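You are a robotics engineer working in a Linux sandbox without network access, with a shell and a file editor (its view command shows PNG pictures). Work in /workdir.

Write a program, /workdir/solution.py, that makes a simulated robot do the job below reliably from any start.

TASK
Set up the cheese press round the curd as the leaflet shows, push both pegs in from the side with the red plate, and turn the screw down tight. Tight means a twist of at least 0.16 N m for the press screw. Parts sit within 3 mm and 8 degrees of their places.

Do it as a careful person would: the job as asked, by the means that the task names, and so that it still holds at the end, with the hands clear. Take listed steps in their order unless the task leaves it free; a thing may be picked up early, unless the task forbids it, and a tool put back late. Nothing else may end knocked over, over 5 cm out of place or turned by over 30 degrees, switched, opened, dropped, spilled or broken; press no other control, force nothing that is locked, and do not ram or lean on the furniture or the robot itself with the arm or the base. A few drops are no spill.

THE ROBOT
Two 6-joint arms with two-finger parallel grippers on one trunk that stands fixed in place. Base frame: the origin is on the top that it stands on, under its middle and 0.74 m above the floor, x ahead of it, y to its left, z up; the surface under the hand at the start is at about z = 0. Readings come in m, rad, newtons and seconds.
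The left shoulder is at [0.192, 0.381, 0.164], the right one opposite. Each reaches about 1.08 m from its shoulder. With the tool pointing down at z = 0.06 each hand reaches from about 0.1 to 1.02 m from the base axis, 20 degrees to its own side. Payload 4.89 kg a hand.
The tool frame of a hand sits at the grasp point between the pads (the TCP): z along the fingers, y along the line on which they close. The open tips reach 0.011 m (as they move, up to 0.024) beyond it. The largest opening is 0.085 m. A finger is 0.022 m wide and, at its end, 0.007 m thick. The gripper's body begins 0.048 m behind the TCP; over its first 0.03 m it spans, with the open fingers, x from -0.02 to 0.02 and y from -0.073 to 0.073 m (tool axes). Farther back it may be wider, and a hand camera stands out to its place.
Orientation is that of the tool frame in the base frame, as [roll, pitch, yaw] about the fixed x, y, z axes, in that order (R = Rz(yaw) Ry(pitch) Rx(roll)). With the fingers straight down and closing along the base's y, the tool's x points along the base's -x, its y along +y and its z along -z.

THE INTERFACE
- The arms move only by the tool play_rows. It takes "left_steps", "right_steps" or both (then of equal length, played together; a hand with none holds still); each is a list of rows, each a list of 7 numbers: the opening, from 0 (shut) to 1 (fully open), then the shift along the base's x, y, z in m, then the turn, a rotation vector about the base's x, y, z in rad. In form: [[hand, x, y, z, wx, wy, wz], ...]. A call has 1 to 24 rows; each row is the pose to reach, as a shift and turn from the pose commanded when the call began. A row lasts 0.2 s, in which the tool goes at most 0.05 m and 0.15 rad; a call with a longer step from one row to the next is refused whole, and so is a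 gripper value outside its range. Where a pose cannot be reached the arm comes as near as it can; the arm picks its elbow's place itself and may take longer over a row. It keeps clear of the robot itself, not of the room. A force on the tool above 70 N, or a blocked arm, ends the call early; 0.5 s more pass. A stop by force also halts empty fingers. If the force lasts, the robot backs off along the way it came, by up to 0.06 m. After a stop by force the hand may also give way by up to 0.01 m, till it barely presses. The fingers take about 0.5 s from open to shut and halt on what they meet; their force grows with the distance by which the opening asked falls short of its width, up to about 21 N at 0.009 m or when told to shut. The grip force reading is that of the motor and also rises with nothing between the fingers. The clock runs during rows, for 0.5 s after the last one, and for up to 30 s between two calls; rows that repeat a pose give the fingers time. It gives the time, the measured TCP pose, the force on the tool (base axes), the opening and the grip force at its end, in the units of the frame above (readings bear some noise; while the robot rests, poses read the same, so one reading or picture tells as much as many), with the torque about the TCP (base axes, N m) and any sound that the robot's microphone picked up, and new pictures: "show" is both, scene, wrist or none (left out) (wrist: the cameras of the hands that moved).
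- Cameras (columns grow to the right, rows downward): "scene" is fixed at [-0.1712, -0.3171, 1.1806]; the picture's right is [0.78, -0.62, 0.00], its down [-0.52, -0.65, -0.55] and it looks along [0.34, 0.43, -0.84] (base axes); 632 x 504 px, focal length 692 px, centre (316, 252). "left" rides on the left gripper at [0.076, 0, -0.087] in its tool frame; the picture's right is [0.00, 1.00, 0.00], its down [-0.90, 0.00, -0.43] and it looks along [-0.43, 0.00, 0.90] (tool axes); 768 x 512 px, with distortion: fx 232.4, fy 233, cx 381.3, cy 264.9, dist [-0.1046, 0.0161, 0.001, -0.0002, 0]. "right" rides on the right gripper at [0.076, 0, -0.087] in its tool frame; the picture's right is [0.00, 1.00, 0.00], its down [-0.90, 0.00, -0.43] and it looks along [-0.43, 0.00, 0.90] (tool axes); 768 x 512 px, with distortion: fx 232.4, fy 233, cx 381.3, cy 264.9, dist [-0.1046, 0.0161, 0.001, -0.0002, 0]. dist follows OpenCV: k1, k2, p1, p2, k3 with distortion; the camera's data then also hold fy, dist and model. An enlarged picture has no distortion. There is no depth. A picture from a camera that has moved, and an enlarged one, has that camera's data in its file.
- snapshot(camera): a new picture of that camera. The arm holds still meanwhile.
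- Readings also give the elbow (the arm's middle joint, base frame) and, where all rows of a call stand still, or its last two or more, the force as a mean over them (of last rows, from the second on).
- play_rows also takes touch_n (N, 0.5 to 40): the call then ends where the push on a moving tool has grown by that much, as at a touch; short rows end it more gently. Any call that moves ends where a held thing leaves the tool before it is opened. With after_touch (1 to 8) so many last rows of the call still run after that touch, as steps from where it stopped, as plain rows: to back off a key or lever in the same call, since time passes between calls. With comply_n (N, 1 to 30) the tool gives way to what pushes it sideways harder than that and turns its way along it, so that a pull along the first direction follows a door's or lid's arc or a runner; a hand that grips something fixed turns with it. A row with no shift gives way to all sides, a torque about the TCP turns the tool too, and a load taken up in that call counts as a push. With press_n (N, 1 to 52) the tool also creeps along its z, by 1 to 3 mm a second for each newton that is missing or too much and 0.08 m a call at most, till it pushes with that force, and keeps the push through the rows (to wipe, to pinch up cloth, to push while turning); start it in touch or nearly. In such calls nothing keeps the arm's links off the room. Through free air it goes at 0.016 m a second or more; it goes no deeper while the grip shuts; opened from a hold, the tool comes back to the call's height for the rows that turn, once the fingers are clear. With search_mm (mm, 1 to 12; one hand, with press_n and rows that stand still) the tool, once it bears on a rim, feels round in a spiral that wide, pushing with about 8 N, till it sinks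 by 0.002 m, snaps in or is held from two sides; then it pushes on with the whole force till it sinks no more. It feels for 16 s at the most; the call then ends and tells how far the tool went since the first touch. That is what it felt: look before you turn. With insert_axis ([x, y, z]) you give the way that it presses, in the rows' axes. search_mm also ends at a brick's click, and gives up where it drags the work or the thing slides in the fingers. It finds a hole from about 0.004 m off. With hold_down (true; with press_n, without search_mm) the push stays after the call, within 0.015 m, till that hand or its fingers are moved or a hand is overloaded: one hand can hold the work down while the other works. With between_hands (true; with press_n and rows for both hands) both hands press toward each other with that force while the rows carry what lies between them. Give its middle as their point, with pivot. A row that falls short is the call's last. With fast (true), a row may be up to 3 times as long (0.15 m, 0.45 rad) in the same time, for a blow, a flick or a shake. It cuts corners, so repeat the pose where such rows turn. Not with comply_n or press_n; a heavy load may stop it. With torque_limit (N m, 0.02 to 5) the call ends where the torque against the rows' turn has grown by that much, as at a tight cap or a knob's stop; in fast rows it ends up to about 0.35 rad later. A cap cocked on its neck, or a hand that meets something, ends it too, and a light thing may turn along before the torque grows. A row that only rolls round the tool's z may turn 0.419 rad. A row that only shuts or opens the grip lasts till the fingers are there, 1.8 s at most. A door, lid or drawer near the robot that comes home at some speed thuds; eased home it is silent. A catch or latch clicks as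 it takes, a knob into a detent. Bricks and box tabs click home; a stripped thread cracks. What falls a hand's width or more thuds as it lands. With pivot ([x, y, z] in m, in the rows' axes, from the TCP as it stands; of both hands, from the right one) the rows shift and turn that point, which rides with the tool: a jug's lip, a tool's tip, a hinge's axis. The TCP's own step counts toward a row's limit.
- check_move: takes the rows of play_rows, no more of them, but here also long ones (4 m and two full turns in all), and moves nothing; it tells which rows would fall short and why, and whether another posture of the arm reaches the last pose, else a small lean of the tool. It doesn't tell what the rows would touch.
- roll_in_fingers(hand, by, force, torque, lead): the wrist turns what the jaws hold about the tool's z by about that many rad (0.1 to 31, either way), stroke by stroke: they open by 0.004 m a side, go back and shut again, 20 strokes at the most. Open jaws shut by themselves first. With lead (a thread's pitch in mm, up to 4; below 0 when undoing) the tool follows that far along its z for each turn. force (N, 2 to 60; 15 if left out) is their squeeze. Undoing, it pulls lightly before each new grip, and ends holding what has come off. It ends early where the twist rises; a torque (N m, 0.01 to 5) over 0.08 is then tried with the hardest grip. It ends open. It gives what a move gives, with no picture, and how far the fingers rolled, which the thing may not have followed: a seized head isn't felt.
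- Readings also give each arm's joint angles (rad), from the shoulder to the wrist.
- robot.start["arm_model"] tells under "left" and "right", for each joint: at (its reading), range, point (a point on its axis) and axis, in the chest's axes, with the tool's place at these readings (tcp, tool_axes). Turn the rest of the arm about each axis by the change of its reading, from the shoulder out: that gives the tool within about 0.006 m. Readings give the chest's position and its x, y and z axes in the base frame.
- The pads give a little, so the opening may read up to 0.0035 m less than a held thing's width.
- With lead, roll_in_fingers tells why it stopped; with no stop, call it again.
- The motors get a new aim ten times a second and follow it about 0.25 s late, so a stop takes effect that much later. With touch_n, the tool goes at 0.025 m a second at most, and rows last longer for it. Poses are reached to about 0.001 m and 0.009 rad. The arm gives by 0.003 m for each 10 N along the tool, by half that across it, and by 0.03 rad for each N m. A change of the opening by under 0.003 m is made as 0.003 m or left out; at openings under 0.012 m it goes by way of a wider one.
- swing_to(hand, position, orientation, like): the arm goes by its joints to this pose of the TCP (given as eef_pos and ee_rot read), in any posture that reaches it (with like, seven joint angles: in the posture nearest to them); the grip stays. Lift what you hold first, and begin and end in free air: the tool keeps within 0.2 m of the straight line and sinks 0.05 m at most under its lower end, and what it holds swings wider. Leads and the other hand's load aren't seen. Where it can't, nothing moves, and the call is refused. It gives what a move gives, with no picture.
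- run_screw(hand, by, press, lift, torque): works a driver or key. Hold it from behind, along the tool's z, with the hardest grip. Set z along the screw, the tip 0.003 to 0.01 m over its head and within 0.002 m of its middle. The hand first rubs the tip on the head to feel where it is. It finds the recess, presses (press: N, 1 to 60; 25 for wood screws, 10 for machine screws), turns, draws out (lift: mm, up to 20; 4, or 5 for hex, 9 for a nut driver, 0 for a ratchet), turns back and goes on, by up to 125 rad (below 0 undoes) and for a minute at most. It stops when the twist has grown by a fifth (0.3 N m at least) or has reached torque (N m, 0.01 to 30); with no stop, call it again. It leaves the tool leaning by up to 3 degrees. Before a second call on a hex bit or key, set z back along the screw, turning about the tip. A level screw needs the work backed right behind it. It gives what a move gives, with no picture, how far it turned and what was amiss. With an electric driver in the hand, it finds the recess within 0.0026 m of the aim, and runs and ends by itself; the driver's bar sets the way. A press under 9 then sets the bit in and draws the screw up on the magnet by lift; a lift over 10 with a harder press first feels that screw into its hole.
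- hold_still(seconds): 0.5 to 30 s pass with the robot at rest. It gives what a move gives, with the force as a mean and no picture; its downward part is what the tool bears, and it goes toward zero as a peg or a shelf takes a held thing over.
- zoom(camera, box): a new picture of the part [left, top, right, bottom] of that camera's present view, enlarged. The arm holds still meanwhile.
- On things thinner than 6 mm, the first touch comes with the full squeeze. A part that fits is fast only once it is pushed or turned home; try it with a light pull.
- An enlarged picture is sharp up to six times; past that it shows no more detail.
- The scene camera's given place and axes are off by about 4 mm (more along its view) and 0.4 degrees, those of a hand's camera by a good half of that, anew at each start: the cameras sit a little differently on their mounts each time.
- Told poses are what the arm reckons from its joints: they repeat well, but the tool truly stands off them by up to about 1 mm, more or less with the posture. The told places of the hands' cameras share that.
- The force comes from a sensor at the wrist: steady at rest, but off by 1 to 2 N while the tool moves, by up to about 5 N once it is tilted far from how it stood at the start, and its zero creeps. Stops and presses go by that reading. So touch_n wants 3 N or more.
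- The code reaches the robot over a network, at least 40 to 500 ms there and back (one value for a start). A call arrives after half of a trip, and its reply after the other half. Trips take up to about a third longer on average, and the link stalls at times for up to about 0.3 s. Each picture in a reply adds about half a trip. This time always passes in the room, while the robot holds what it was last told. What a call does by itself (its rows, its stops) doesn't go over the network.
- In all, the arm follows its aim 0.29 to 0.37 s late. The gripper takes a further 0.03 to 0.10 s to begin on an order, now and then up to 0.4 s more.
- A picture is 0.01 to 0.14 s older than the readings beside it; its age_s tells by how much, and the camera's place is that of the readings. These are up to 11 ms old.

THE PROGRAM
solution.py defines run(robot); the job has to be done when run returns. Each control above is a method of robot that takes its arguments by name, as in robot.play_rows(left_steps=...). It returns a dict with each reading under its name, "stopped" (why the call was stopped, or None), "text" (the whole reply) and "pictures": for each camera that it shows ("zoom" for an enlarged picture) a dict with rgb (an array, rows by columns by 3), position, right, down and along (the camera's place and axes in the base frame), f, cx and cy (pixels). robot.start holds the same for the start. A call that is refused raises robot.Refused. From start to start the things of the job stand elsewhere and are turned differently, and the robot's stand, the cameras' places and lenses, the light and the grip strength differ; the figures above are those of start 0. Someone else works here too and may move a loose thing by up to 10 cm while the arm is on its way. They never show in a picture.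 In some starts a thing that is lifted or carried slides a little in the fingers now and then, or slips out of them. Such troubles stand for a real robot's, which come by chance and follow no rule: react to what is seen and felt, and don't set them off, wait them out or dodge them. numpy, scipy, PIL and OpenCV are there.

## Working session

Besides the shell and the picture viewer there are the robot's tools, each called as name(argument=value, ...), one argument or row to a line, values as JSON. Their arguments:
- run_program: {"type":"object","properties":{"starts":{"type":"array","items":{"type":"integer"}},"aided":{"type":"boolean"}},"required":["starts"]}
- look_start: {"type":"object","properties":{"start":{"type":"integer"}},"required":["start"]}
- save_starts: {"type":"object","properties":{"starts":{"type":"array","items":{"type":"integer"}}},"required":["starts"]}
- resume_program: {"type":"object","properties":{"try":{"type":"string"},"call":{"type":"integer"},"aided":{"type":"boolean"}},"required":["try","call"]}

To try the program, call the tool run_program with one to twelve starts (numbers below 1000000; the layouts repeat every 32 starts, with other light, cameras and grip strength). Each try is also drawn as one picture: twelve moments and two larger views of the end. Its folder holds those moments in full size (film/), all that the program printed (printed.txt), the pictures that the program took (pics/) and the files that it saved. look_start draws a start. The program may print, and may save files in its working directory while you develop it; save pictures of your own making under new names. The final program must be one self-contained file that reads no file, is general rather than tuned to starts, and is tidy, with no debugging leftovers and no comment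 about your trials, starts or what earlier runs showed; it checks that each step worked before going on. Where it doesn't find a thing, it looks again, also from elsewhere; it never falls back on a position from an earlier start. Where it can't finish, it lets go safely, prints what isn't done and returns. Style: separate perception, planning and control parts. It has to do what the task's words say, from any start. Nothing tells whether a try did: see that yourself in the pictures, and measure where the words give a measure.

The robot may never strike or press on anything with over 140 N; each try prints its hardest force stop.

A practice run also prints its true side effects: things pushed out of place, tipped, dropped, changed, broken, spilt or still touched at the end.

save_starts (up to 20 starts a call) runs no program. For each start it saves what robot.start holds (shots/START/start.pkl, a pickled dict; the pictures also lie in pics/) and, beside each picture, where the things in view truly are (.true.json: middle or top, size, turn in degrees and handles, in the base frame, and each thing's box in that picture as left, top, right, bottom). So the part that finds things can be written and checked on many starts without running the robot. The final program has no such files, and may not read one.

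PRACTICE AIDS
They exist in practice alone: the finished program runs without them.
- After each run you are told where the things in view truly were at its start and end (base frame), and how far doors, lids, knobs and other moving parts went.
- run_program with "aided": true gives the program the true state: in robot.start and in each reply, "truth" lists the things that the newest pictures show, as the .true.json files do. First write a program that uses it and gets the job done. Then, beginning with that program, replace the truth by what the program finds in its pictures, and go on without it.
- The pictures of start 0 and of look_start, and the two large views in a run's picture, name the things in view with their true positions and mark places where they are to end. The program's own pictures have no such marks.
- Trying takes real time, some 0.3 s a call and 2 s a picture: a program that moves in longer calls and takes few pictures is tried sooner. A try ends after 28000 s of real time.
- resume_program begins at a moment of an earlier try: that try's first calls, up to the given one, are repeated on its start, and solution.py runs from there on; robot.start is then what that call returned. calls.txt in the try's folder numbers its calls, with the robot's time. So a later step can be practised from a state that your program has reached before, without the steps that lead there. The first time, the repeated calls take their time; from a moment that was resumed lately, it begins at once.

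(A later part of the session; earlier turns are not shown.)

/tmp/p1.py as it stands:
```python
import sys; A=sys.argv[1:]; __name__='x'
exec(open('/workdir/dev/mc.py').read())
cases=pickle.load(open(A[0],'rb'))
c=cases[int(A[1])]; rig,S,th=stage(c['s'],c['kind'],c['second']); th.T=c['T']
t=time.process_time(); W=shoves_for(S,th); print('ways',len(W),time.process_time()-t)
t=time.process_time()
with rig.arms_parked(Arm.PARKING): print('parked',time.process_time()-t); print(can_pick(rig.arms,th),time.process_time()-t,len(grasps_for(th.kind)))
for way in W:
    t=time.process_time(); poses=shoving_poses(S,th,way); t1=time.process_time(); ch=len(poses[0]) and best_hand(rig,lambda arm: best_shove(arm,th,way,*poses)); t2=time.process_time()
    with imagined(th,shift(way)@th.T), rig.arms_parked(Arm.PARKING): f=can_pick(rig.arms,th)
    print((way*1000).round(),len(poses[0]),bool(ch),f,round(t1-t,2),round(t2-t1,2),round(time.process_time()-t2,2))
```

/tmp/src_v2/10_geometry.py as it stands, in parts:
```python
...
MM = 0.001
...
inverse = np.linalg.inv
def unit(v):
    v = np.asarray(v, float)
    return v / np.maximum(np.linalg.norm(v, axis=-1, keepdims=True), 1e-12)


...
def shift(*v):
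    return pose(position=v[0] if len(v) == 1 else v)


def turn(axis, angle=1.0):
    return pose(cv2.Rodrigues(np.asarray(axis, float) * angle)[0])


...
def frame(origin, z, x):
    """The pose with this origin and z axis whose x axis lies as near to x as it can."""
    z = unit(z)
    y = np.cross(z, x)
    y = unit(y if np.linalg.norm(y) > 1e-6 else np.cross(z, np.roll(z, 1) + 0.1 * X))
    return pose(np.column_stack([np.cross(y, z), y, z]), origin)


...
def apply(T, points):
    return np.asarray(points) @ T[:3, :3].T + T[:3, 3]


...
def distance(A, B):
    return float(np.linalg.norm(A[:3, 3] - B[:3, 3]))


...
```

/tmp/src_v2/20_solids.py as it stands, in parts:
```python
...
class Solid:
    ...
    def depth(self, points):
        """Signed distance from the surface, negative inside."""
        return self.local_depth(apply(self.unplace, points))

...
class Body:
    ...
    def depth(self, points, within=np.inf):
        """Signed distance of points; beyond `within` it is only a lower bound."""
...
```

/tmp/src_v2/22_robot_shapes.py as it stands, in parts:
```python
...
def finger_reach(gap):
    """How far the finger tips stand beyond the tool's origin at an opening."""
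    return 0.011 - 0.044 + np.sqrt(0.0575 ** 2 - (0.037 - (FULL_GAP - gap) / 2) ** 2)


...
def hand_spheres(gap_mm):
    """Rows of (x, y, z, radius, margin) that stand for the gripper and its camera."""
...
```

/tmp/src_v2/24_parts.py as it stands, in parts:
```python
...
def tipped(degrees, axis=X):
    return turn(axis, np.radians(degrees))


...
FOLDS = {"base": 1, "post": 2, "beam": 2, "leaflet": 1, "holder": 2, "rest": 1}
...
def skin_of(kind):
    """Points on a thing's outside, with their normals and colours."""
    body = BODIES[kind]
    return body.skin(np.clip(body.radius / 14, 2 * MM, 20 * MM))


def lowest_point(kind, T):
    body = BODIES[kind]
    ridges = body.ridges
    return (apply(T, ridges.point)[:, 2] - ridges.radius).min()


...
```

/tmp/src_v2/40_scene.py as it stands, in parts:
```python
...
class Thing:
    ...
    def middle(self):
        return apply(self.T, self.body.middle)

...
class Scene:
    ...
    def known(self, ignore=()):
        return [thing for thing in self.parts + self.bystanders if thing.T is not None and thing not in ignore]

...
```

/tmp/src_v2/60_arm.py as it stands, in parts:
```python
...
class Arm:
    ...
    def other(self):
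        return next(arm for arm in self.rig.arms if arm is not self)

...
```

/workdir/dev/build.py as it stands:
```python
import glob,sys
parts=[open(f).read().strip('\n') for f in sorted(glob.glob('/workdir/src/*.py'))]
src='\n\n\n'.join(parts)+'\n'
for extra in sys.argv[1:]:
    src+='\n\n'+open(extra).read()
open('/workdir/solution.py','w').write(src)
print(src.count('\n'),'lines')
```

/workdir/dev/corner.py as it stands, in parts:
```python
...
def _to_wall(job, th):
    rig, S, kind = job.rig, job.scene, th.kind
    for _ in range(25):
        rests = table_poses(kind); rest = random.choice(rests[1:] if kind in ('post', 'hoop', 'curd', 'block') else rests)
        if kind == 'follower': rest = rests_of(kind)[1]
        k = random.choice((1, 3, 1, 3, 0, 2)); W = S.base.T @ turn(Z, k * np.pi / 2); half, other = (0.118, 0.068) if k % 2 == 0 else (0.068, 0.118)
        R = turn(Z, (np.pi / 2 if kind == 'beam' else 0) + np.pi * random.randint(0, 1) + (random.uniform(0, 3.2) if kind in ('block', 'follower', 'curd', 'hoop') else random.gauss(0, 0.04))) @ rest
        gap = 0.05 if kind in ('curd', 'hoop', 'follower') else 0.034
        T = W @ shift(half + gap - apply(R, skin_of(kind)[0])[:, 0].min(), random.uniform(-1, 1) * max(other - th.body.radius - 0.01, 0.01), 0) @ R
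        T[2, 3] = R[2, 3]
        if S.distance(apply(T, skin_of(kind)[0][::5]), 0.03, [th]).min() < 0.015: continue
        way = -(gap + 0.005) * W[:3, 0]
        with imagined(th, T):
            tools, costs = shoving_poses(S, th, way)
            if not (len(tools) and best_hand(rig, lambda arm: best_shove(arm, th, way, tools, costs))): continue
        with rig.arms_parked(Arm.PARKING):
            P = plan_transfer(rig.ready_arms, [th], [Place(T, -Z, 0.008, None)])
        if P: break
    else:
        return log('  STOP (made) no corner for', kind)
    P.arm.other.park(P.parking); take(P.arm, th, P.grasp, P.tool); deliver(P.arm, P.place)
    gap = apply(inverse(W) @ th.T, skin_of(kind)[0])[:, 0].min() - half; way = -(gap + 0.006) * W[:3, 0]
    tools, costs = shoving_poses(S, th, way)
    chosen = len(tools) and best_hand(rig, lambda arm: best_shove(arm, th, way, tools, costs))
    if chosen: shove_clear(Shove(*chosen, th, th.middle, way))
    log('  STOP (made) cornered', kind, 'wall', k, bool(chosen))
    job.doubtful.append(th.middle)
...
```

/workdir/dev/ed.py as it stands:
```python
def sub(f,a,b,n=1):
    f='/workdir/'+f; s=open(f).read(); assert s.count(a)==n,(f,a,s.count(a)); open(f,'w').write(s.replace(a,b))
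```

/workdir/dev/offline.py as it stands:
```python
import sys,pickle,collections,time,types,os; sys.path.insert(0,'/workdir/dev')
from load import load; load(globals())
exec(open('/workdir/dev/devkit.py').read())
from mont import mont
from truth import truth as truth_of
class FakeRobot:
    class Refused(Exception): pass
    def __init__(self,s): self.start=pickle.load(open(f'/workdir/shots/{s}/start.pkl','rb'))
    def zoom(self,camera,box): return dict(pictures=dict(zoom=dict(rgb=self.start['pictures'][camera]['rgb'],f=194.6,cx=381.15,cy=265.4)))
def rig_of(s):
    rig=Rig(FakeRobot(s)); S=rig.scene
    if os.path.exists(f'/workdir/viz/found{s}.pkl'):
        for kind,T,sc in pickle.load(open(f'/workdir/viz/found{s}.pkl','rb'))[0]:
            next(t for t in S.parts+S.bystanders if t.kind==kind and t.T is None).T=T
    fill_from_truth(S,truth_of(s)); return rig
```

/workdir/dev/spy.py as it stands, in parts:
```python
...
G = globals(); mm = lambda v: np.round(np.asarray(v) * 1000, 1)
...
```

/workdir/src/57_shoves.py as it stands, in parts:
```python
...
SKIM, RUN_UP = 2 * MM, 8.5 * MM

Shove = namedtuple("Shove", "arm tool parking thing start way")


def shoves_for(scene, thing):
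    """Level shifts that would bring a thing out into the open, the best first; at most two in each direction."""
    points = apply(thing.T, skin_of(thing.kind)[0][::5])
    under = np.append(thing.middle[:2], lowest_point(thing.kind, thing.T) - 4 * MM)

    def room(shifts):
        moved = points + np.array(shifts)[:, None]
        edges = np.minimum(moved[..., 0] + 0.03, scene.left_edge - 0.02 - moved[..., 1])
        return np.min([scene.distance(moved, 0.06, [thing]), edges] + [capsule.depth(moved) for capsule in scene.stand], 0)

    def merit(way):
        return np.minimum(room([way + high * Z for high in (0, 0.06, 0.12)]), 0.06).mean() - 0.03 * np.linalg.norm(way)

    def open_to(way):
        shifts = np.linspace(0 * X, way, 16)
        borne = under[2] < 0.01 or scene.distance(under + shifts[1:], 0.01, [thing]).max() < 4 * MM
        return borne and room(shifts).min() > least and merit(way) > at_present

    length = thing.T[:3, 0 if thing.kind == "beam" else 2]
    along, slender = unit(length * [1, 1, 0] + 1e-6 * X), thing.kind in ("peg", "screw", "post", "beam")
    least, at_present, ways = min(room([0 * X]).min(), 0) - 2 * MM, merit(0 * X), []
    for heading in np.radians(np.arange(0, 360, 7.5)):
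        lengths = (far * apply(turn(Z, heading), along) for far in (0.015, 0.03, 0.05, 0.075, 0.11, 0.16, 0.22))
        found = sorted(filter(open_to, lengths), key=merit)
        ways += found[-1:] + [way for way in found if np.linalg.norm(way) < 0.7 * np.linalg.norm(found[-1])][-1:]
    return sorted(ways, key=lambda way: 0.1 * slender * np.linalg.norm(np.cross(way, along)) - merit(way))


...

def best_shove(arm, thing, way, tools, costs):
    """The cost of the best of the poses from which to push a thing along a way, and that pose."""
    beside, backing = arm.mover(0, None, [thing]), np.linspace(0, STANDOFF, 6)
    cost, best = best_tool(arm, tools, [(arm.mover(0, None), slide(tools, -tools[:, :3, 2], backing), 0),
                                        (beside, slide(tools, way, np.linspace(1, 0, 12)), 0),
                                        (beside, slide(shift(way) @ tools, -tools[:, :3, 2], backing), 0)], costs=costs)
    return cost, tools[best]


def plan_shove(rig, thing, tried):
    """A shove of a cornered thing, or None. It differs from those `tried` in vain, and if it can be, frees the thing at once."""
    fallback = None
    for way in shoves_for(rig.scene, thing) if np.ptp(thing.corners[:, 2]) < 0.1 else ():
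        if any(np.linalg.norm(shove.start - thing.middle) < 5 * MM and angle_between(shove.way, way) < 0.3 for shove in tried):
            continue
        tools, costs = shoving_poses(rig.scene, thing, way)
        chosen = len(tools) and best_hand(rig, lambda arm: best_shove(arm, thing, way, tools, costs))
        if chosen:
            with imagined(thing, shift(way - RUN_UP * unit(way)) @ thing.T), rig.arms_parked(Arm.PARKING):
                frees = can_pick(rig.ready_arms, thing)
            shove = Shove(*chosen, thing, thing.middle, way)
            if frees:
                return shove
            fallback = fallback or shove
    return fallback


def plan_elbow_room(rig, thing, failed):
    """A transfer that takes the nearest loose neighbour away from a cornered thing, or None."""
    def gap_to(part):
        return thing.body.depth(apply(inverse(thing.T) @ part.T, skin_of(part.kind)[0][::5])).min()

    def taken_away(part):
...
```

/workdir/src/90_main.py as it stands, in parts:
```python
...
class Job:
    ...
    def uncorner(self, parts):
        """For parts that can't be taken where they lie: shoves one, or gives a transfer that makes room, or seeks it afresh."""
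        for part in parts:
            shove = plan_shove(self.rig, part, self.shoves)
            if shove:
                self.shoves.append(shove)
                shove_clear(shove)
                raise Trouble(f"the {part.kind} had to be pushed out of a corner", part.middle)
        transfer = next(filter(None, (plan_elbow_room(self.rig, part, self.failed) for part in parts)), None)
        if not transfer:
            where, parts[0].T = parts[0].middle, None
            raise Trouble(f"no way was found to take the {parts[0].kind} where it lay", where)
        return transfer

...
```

```bash
cd /workdir; grep -v "refit\|held\|wind" runs/057_start201/log.txt | cut -c1-200 | head -90
```

```text
[372 792s c7]     go touch 5 -> False off[0.1 0.2 0.1] F[ 0.4 -0.6 -0.1] gap 33.5
[373 794s c7]     grip gap 15.5 f42.3
[385 809s c7]     go touch 5 -> False off[0.2 0.3 0.6] F[ 0.6 -0.7  1.7] gap 15.5
[385 809s c7]   pushed peg [-0.3  0.2  4.4]
[390 821s c12]     grip gap 0.0 f33.9
[396 830s c12]     go touch 5 -> False off[-0.4 -0.6  0.4] F[0.1 0.  0.1] gap 0.0
[397 833s c12]     go touch 5 -> False off[-0.1  0.2 -0.4] F[-0.7 -0.2 -0.2] gap 0.0
[398 836s c12]   STOP (made) cornered peg wall 1 True
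[399 837s c12] -- look_again [0.293 0.027 0.006]
[412 875s c19] |     found | peg 0.87 [0.28 0.02]
[412 875s c20]   lies peg [16.2 82.6  4.9] axis [ 0.96 -0.27  0.11]
[412 875s c44] == peg None
[412 875s c68] == peg None
[412 875s c71] == shove peg right way(base) [-154.1   42.9   -0. ] z [-0.49 -0.49 -0.72]
[414 910s c71]     grip gap 0.0 f34.5
[421 926s c73]     go touch 5 -> False off[-0.3  0.7  0.3] F[ 0.9  0.2 -0.9] gap 0.0
[423 936s c73]     go touch 5 -> False off[ 0.3 -0.1 -0.5] F[ 1.2  0.  -1. ] gap 0.0
[424 939s c73] TROUBLE the peg had to be pushed out of a corner
[425 941s c73] -- look_again [ 0.26  -0.142  0.006]
[436 970s c80]     relocate_press True
[436 970s c83] |     found | peg 0.93 [0.29 0.01]
[436 970s c83]   lies peg [ 2.9 78.3  6.3] axis [ 0.99 -0.08  0.1 ]
[436 970s c108] == peg None
[436 970s c132] == peg None
[436 970s c136] == shove peg right way(base) [-219.2   18.8    0. ] z [-0.36 -0.17 -0.92]
[437 1002s c136]     grip gap 0.0 f34.0
[444 1016s c136]     go touch 5 -> False off[ 0.2  0.3 -0.1] F[ 0.1 -0.1 -0.9] gap 0.0
[445 1021s c136]     go touch 5 -> True off[ -6.4 138.1   0.5] F[-0.2 -0.4 -0.9] gap 0.0
[446 1024s c136] TROUBLE the peg had to be pushed out of a corner
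[446 1024s c136] -- look_again [ 0.293 -0.077  0.007]
[457 1051s c142] |     found | peg 0.95 [ 0.3  -0.05]
[457 1051s c143]   lies peg [-52.3  78.5   6.5] axis [ 0.99 -0.1   0.11]
[457 1051s c143] -- push_home 
[458 1058s c143]     grip gap 0.0 f33.5
[461 1068s c143]     go touch 4 -> False off[0.7 0.4 0.5] F[ 0.4 -0.3 -0.8] gap 0.0
[465 1076s c144]   peg gap 0.0
[465 1076s c167] == peg None
[465 1076s c191] == peg None
[465 1076s c194] == shove peg right way(base) [-159.2   16.2    0. ] z [-0.38 -0.36 -0.85]
[466 1107s c194]     grip gap 0.0 f33.9
[473 1122s c194]     go touch 5 -> False off[ 0.1  0.2 -0. ] F[ 0.5 -0.1 -0.3] gap 0.0
[475 1131s c194]     go touch 5 -> False off[-0.2 -0.2 -0. ] F[ 0.3  0.4 -1. ] gap 0.0
[476 1134s c194] TROUBLE the peg had to be pushed out of a corner
[477 1138s c194] -- look_again [ 0.301 -0.21   0.006]
[490 1175s c201] |     found | peg 0.93 [ 0.31 -0.1 ]
[490 1175s c201]   lies peg [-106.2   74.6    6.4] axis [ 0.99 -0.    0.11]
[490 1175s c224] == peg None
[490 1175s c248] == peg None
[490 1175s c251] == shove peg right way(base) [-109.    14.7    0. ] z [ 0.26 -0.03 -0.97]
[491 1206s c251]     grip gap 0.0 f33.9
[497 1216s c251]     go touch 5 -> False off[ 0.1 -0.4  0.2] F[ 0.2 -0.2 -0.4] gap 0.0
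[499 1223s c251]     go touch 5 -> False off[-0.3 -0.1  0.1] F[ 0.5  0.4 -0.7] gap 0.0
[500 1226s c251] TROUBLE the peg had to be pushed out of a corner
[500 1226s c251] -- look_again [ 0.307 -0.212  0.006]
[512 1257s c255] |     found | peg 0.96 [ 0.32 -0.14]
[512 1257s c256]   lies peg [-146.1   68.9    5.7] axis [0.97 0.2  0.11]
[512 1257s c286] == peg None
[512 1257s c319] == peg None
[512 1257s c323] == shove peg right way(base) [-47.4  15.9   0. ] z [ 0.31  0.11 -0.94]
[513 1289s c323]     grip gap 0.0 f33.8
[520 1302s c323]     go touch 5 -> False off[-0.1  0.2  0.2] F[ 0.3  0.  -0.1] gap 0.0
[521 1306s c323]     go touch 5 -> False off[ 0.1 -0.4  0.3] F[ 0.   0.5 -0.3] gap 0.0
[522 1308s c324] TROUBLE the peg had to be pushed out of a corner
[522 1308s c324] -- look_again [ 0.308 -0.191  0.007]
[533 1336s c328] |     found | peg 0.96 [ 0.32 -0.14]
[533 1336s c329]   lies peg [-149.    67.1    5.3] axis [0.97 0.23 0.11]
[533 1336s c342] == peg peg right cost 4.92 g2.00 w8/26 tilt 6 side None at [ 0.32  -0.144  0.006] park -1.0
[540 1364s c342]     go touch 5 -> False off[ 0.2  0.  -0.2] F[-0.2  0.1 -0.5] gap 26.0
[541 1365s c342]     grip gap 8.0 f42.2
[554 1383s c343]     go touch 5 -> True off[ 0.2 -0.1  1.1] F[ 0.   0.4 -0.1] gap 7.5
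[554 1383s c343]   pushed peg [0.1 0.3 5.6]
[558 1388s c345] == peg peg right cost 1.88 g0.35 w16/34 tilt 14 side -1 at [ 0.22  -0.1    0.007] park -1.0
[565 1399s c345]     go touch 5 -> False off[ 0.1 -0.4  0. ] F[ 0.6  0.  -0.4] gap 33.5
[566 1401s c345]     grip gap 15.5 f41.3
[578 1421s c347]     go touch 5 -> False off[-0.3  0.3 -0. ] F[ 0.7 -0.2 -0.5] gap 15.5
[578 1421s c347]   pushed peg [-1.2  0.2  4.5]
[582 1426s c347]   seat peg True [-0.   1.  13.2]
[583 1426s c348]   peg gap 0.4
[583 1426s c355] == screw screw right cost 4.29 g2.00 w17/35 tilt 33 side None at [ 0.391 -0.17   0.015] park -1.0
[591 1451s c356]     go touch 5 -> False off[ 0.   0.2 -0.1] F[ 0.3 -0.4 -1.2] gap 34.5
[592 1452s c356]     grip gap 17.3 f42.2
[603 1467s c360]     look covers 0.94 f362
[606 1473s c364]     go touch 4 -> True off[-0.2 -0.1 10.7] F[-0.9 -0.1  0.4] gap 17.3
[606 1473s c364]   pushed screw [3.7 0.3 1.8]
[611 1478s c367] |     found | screw 0.79 [ 0.21 -0.14]
[611 1478s c367]     relocate True
[611 1478s c368] == screw screw right cost 1.34 g0.20 w52/70 tilt 21 side 0 at [ 0.207 -0.139  0.016] park -1.0
[618 1494s c369]     go touch 5 -> False off[-0.2 -0.   0.4] F[ 0.1 -0.3  0.2] gap 69.3
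[619 1496s c369]     grip gap 50.0 f41.9
[627 1509s c370]     look covers 0.92 f252
```

```bash
cd /workdir; cat > /tmp/e5.py <<'EOF'
exec(open('/workdir/dev/ed.py').read())
s=open('src/57_shoves.py').read()
a=s.index('def shoves_for'); b=s.index('def best_shove')
s=s[:a]+'''def gap_between(thing, other):
    return other.body.depth(apply(inverse(other.T) @ thing.T, skin_of(thing.kind)[0][::5])).min()


def lengthwise(scene, thing):
    """The level direction in which a thing slides most surely: along a wall that it lies at, or else along itself."""
    length = unit(thing.T[:3, 0 if thing.kind == "beam" else 2] * [1, 1, 0] + 1e-6 * X)
    walls = [unit(axis * [1, 1, 0]) for other in scene.known([thing]) if other.kind in FOLDS and gap_between(thing, other) < 0.012
             for axis in other.T[:3, :3].T if abs(axis @ length) > 0.9]
    return max(walls, key=lambda wall: abs(wall @ length), default=length)


def shoves_for(scene, thing):
    """Level shifts that would bring a thing out into the open, the best first; at most two in each direction."""
    points = apply(thing.T, skin_of(thing.kind)[0][::5])
    under = np.append(thing.middle[:2], lowest_point(thing.kind, thing.T) - 4 * MM)

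    def room(shifts):
        moved = points + np.array(shifts)[:, None]
        edges = np.minimum(moved[..., 0] + 0.03, scene.left_edge - 0.02 - moved[..., 1])
        return np.min([scene.distance(moved, 0.06, [thing]), edges] + [capsule.depth(moved) for capsule in scene.stand], 0)

    def merit(way):
        return np.minimum(room([way + high * Z for high in (0, 0.06, 0.12)]), 0.06).mean() - 0.03 * np.linalg.norm(way)

    def open_to(way):
        shifts = np.linspace(0 * X, way, 16)
        borne = under[2] < 0.01 or scene.distance(under + shifts[1:], 0.01, [thing]).max() < 4 * MM
        return borne and room(shifts).min() > least and merit(way) > at_present

    along, ways = lengthwise(scene, thing), []
    least, at_present = min(room([0 * X]).min(), 0) - 2 * MM, merit(0 * X)
    for heading in np.radians(np.arange(0, 360, 7.5)):
        lengths = (far * apply(turn(Z, heading), along) for far in (0.015, 0.03, 0.05, 0.075, 0.11, 0.16, 0.22))
        found = sorted(filter(open_to, lengths), key=merit)
        ways += found[-1:] + [way for way in found if np.linalg.norm(way) < 0.7 * np.linalg.norm(found[-1])][-1:]
    return sorted(ways, key=lambda way: VEERING.get(thing.kind, 0) * np.linalg.norm(np.cross(way, along)) - merit(way))


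def free_run(tools, ahead, points):
    """For each pose and point: how far the shut finger tips go till they squarely meet it, if they ever do."""
    half = np.array([0.011, 0.0073, 0.019])
    local = (points - tools[:, None, :3, 3]) @ tools[:, :3, :3] - (finger_reach(0) - half[2]) * Z
    heading = (ahead @ tools[:, :3, :3])[:, None] + 1e-9
    abreast, span = local / heading, (half - 1.5 * MM) / np.abs(heading)
    enter, leave = (abreast - span).max(2), (abreast + span).min(2)
    return np.where(enter < leave, enter, np.inf)


def hand_fits(scene, tools, ignore=()):
    """Which of the poses leave room for the shut hand, wherever the arm may be; the finger tips are tried first."""
    fits, spheres = np.ones(len(tools), bool), hand_spheres(0)
    for group in (spheres[:16], spheres[-6:], spheres[16:-6]):
        centres = group[:, :3] @ tools[fits, :3, :3].transpose(0, 2, 1) + tools[fits, None, :3, 3]
        needed = group[:, 3] + group[:, 4]
        fits[fits] = (np.minimum(scene.distance(centres, needed, ignore), centres[..., 2]) >= needed).all(1)
    return fits


def shoving_poses(scene, thing, way):
    """Poses from which the shut finger tips could push a thing's rear end along a way, with a cost for meeting it askance."""
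    ahead, aside = unit(way), unit(np.cross(Z, way))
    points = apply(thing.T, skin_of(thing.kind)[0])
    rear, floor = points[points @ ahead < (points @ ahead).min() + 4 * MM].mean(0), points[:, 2].min() + SKIM
    rear[2] = np.clip(rear[2], floor + 2.5 * MM, floor + 0.015)
    tips, tools = list(itertools.product((-0.011, 0.011), (-0.0073, 0.0073), [finger_reach(0)])), []
    for yaw, lean, sway in itertools.product((0, 90, 180, 270), (0, -20, -40, 15), (0, -8, 8, -18, 18, -28, 28, -40, 40)):
        R = tipped(sway, ahead) @ tipped(lean, aside) @ frame((0, 0, 0), -Z, ahead) @ tipped(yaw, Z)
        corners = apply(R, tips)
        origin = np.append(rear[:2] - corners[:, :2].mean(0), floor - corners[:, 2].min())
        tools += [shift(origin + offset * MM * aside) @ R for offset in range(-12, 13, 2)]
    tools = np.array(tools)
    met = np.isfinite(free_run(tools, ahead, rear + np.array([0, -2, 2, -4, 4, -6, 6])[:, None] * MM * aside))
    tools, costs = tools[met[:, 0]], 0.8 * np.sum(~met[met[:, 0]], 1)
    run = free_run(tools, ahead, points).min(1)
    live = np.isfinite(run)
    tools[live, :3, 3] += (run[live, None] - RUN_UP) * ahead
    for part in (0, 1, 0.5):
        live[live] = hand_fits(scene, shift(part * way) @ tools[live], [thing] if part else [])
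    best = np.flatnonzero(live)[np.argsort(costs[live], kind="stable")[:250]]
    return tools[best], costs[best]


'''+s[b:]
s=s.replace('''Shove = namedtuple''','''# How much it tells against a shove of a long thing that it goes sideways; round ones roll off the fingers.
VEERING = {"peg": 1.0, "screw": 0.3, "post": 0.15, "beam": 0.15}

Shove = namedtuple''')
s=s.replace('''    def gap_to(part):
        return thing.body.depth(apply(inverse(thing.T) @ part.T, skin_of(part.kind)[0][::5])).min()
''','''    def gap_to(part):
        return gap_between(part, thing)
''')
open('src/57_shoves.py','w').write(s)
sub('src/90_main.py','''had to be pushed out of a corner", part.middle)''','''had to be pushed out of a corner", (shove.start + part.middle) / 2)''')
EOF
python /tmp/e5.py; cat > dev/mc_hooks.py <<'EOF'
def sim_shove(rig,th,out):
    P=plan_shove(rig,th,[])
    if P:
        way=P.way; tools,costs=shoving_poses(rig.scene,th,way); c=costs[np.argmin(np.linalg.norm(tools-P.tool,axis=(1,2)))]
        a=np.degrees(np.arccos(min(1,abs(unit(way)@lengthwise(rig.scene,th)))))
        th.T=shift(way-7*MM*unit(way))@th.T; out.append(f'shove{np.linalg.norm(way)*1000:.0f}{P[0].name[0]}/a{a:.0f}/t{np.degrees(np.arccos(-P[1][2,2])):.0f}/m{c/0.8:.0f}'); return True
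    return False
EOF
(timeout 570 python dev/mc.py run /tmp/mc/a.pkl "[7,16,27,30,32,33,34,40,49,51,55,3]" > /tmp/mc/r0.txt 2>&1 &) ; timeout 570 python dev/mc.py run /tmp/mc/b.pkl "[22,26,33,37,49,55,57,64,71,74,79,103,117,120,122,123,132,133,135,99]"; cat /tmp/mc/r0.txt
```

```text
22 ok   2 post 1 [ 0.5 -0.1] gap4 post:r0.6/g0.0 shove160r/a15/t17/m3 post:r3.5/g1.3 post:r0.7/g0.0 14s
26 ok   6 post 1 [ 0.25 -0.09] gap3 post:r0.6/g0.0 shove220l/a0/t31/m0 post:l2.9/g1.3 24s
33 ok   1 post 1 [ 0.33 -0.07] gap4 shove30r/a22/t28/m3 shove15r/a38/t28/m3 post:r7.2/g2.5 post:r0.6/g0.0 51s
37 ok   13 post 1 [ 0.46 -0.02] gap2 shove15l/a82/t21/m1 room beam:r4.1/g1.5 shove110r/a15/t8/m1 post:l2.9/g1.3 36s
49 ok   0 beam 0 [0.27 0.31] gap4 shove50l/a45/t27/m3 beam:l2.2/g1.3 23s
55 ok   18 beam 0 [0.26 0.12] gap1 shove220r/a0/t34/m0 beam:l1.6/g0.3 41s
57 ok   2 beam 1 [0.25 0.  ] gap3 shove50r/a52/t21/m3 beam:l20.0/g3.0 beam:r0.6/g0.0 28s
64 ok   6 block 1 [ 0.44 -0.06] gap5 shove50r/a0/t27/m2 block:l3.4/g1.6 30s
71 ok   16 block 2 [0.43 0.03] gap4 shove160l/a82/t31/m3 block:l5.8/g2.0 block:l2.3/g1.1 24s
74 ok   16 block 2 [ 0.43 -0.01] gap2 room post:l0.5/g0.0 shove110r/a68/t34/m3 block:l5.4/g2.0 block:r2.3/g1.1 47s
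79 ok   3 block 1 [0.29 0.39] gap1 shove75l/a90/t17/m3 block:l10.2/g2.5 block:l5.7/g1.6 30s
103 ok   9 hoop 1 [0.46 0.13] gap1 shove110l/a0/t43/m0 hoop:l2.3/g0.8 14s
117 ok   18 hoop 1 [0.45 0.18] gap5 room post:r0.5/g0.0 shove160l/a0/t27/m1 hoop:l2.3/g0.8 36s
120 ok   16 curd 1 [0.56 0.31] gap37 shove30l/a83/t8/m2 curd:l6.6/g3.0 curd:l2.2/g0.0 78s
122 ok   7 curd 1 [0.41 0.17] gap3 shove110l/a30/t21/m3 curd:l6.1/g3.0 curd:l2.2/g0.0 50s
7 ok   4 peg 1 [0.44 0.06] gap3 peg:r1.5/g0.3 shove160r/a0/t27/m2 peg:l2.6/g0.3 38s
16 ok   8 peg 1 [ 0.27 -0.  ] gap1 peg:r2.4/g0.3 shove160l/a0/t21/m1 peg:l2.4/g0.3 35s
27 FAIL 0 peg 1 [0.29 0.3 ] gap1 peg:l1.4/g0.3 28s
30 ok   5 peg 1 [ 0.33 -0.08] gap3 shove220r/a0/t21/m2 peg:r1.5/g0.3 31s
32 ok   15 peg 1 [0.27 0.03] gap4 peg:r3.7/g1.1 shove160l/a0/t21/m0 peg:r1.5/g0.3 39s
33 ok   2 peg 1 [ 0.41 -0.27] gap2 shove15r/a8/t8/m1 shove15r/a8/t8/m1 screw:r18.8/g2.0 peg:l11.4/g4.2 peg:r1.6/g0.3 137s
34 ok   1 peg 1 [ 0.32 -0.06] gap3 peg:r1.7/g0.3 shove160r/a0/t28/m0 peg:l1.7/g0.3 35s
40 ok   18 peg 1 [ 0.38 -0.  ] gap3 peg:r2.5/g0.3 shove75r/a0/t31/m2 peg:r5.9/g2.8 peg:l1.5/g0.3 59s
49 ok   14 peg 1 [0.36 0.1 ] gap2 peg:l1.5/g0.3 shove160l/a0/t28/m3 peg:l4.8/g0.8 peg:l3.2/g0.3 54s
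51 ok   0 peg 1 [0.36 0.19] gap2 shove110l/a7/t18/m1 peg:r5.8/g2.3 peg:l1.4/g0.3 50s
55 ok   9 peg 1 [ 0.3  -0.04] gap4 shove220r/a0/t21/m0 peg:l1.7/g0.3 33s
```

```bash
cd /workdir; python /tmp/p1.py /tmp/mc/a.pkl 27 | awk '$0 !~ /\] 0 False/ || NR<14'
```

```text
ways 50 2.08181119
parked 0.05244870900000009
False 2.617915932 138
[ -12. -220.    0.] 51 False True 0.17 0.24 0.08
[  6. 110.   0.] 0 False True 0.06 0.0 0.1
[ 3. 50.  0.] 0 False False 0.06 0.0 2.23
[  -6. -110.    0.] 42 False False 0.16 0.21 2.78
[ -9. 110.   0.] 0 False True 0.06 0.0 0.14
[-6. 75.  0.] 0 False False 0.05 0.0 2.3
[ -40. -216.    0.] 6 False True 0.13 0.2 0.08
[ -20. -108.    0.] 5 False True 0.13 0.17 1.87
[-16.  73.   0.] 0 False True 0.05 0.0 0.26
[-23. 108.   0.] 0 False True 0.05 0.0 0.13
```

```bash
cd /workdir; cat > /tmp/e6.py <<'EOF'
exec(open('/workdir/dev/ed.py').read())
sub('src/57_shoves.py','''def shoving_poses(scene, thing, way):
    """Poses from which the shut finger tips could push a thing's rear end along a way, with a cost for meeting it askance."""
''','''def shoving_poses(scene, thing, way, centred):
    """Poses from which the shut finger tips could push a thing along a way, with a cost for meeting it off its rear end.

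    If `centred`, only those that meet the very middle of that end."""
''')
sub('src/57_shoves.py','''    tools, costs = tools[met[:, 0]], 0.8 * np.sum(~met[met[:, 0]], 1)
''','''    tools, costs = tools[met[:, 0] == centred], 0.8 * np.sum(~met[met[:, 0] == centred], 1)
''')
sub('src/57_shoves.py','''    If `centred`, only those that meet the very middle of that end."""''','''    `centred` chooses those that meet the very middle of that end, or the others."""''')
sub('src/57_shoves.py','''    fallback = None
    for way in shoves_for(rig.scene, thing) if np.ptp(thing.corners[:, 2]) < 0.1 else ():
''','''    fallback, ways = None, shoves_for(rig.scene, thing) if np.ptp(thing.corners[:, 2]) < 0.1 else []
    for centred, way in itertools.product((True, False), ways):
''')
sub('src/57_shoves.py','shoving_poses(rig.scene, thing, way)','shoving_poses(rig.scene, thing, way, centred)')
EOF
python /tmp/e6.py; sed -i 's/shoving_poses(S, th, way)/shoving_poses(S, th, way, True)/' dev/corner.py; sed -i 's/shoving_poses(S,th,way)/shoving_poses(S,th,way,True)/' /tmp/p1.py; sed -i 's/tools,costs=shoving_poses(rig.scene,th,way);/tools,costs=[np.concatenate(v) for v in zip(*[shoving_poses(rig.scene,th,way,c) for c in (True,False)])];/' dev/mc_hooks.py; cat /tmp/mc/r0.txt | tail -1; (timeout 500 python dev/mc.py run /tmp/mc/c.pkl "[1,3,4,5,7,8,10]" > /tmp/mc/r1.txt 2>&1 &) ; timeout 500 python dev/mc.py run /tmp/mc/a.pkl "[27,33]"; cat /tmp/mc/r1.txt
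```

```text
55 ok   9 peg 1 [ 0.3  -0.04] gap4 shove220r/a0/t21/m0 peg:l1.7/g0.3 33s
27 ok   0 peg 1 [0.29 0.3 ] gap1 peg:l1.4/g0.3 shove75r/a15/t54/m7 peg:l8.6/g2.2 peg:l3.5/g0.0 74s
33 ok   2 peg 1 [ 0.41 -0.27] gap2 shove50r/a7/t31/m7 peg:l10.2/g3.6 peg:r1.6/g0.3 94s
1 ok   5 peg 1 [ 0.48 -0.14] gap1 peg:l5.5/g0.7 shove50l/a0/t27/m3 peg:r5.4/g2.4 peg:r1.3/g0.3 70s
```

```bash
cd /workdir; pkill -f mc.py; cat /tmp/mc/r1.txt; cat > /tmp/notight.py <<'EOF'
G['tighten'] = lambda rig: None
EOF
python dev/build.py dev/spy.py dev/corner.py /tmp/notight.py
```

```text
1 ok   5 peg 1 [ 0.48 -0.14] gap1 peg:l5.5/g0.7 shove50l/a0/t27/m3 peg:r5.4/g2.4 peg:r1.3/g0.3 70s
3 ok   7 peg 1 [ 0.34 -0.05] gap4 peg:r1.5/g0.3 shove30r/a83/t42/m3 peg:r3.9/g0.7 103s
3419 lines
```

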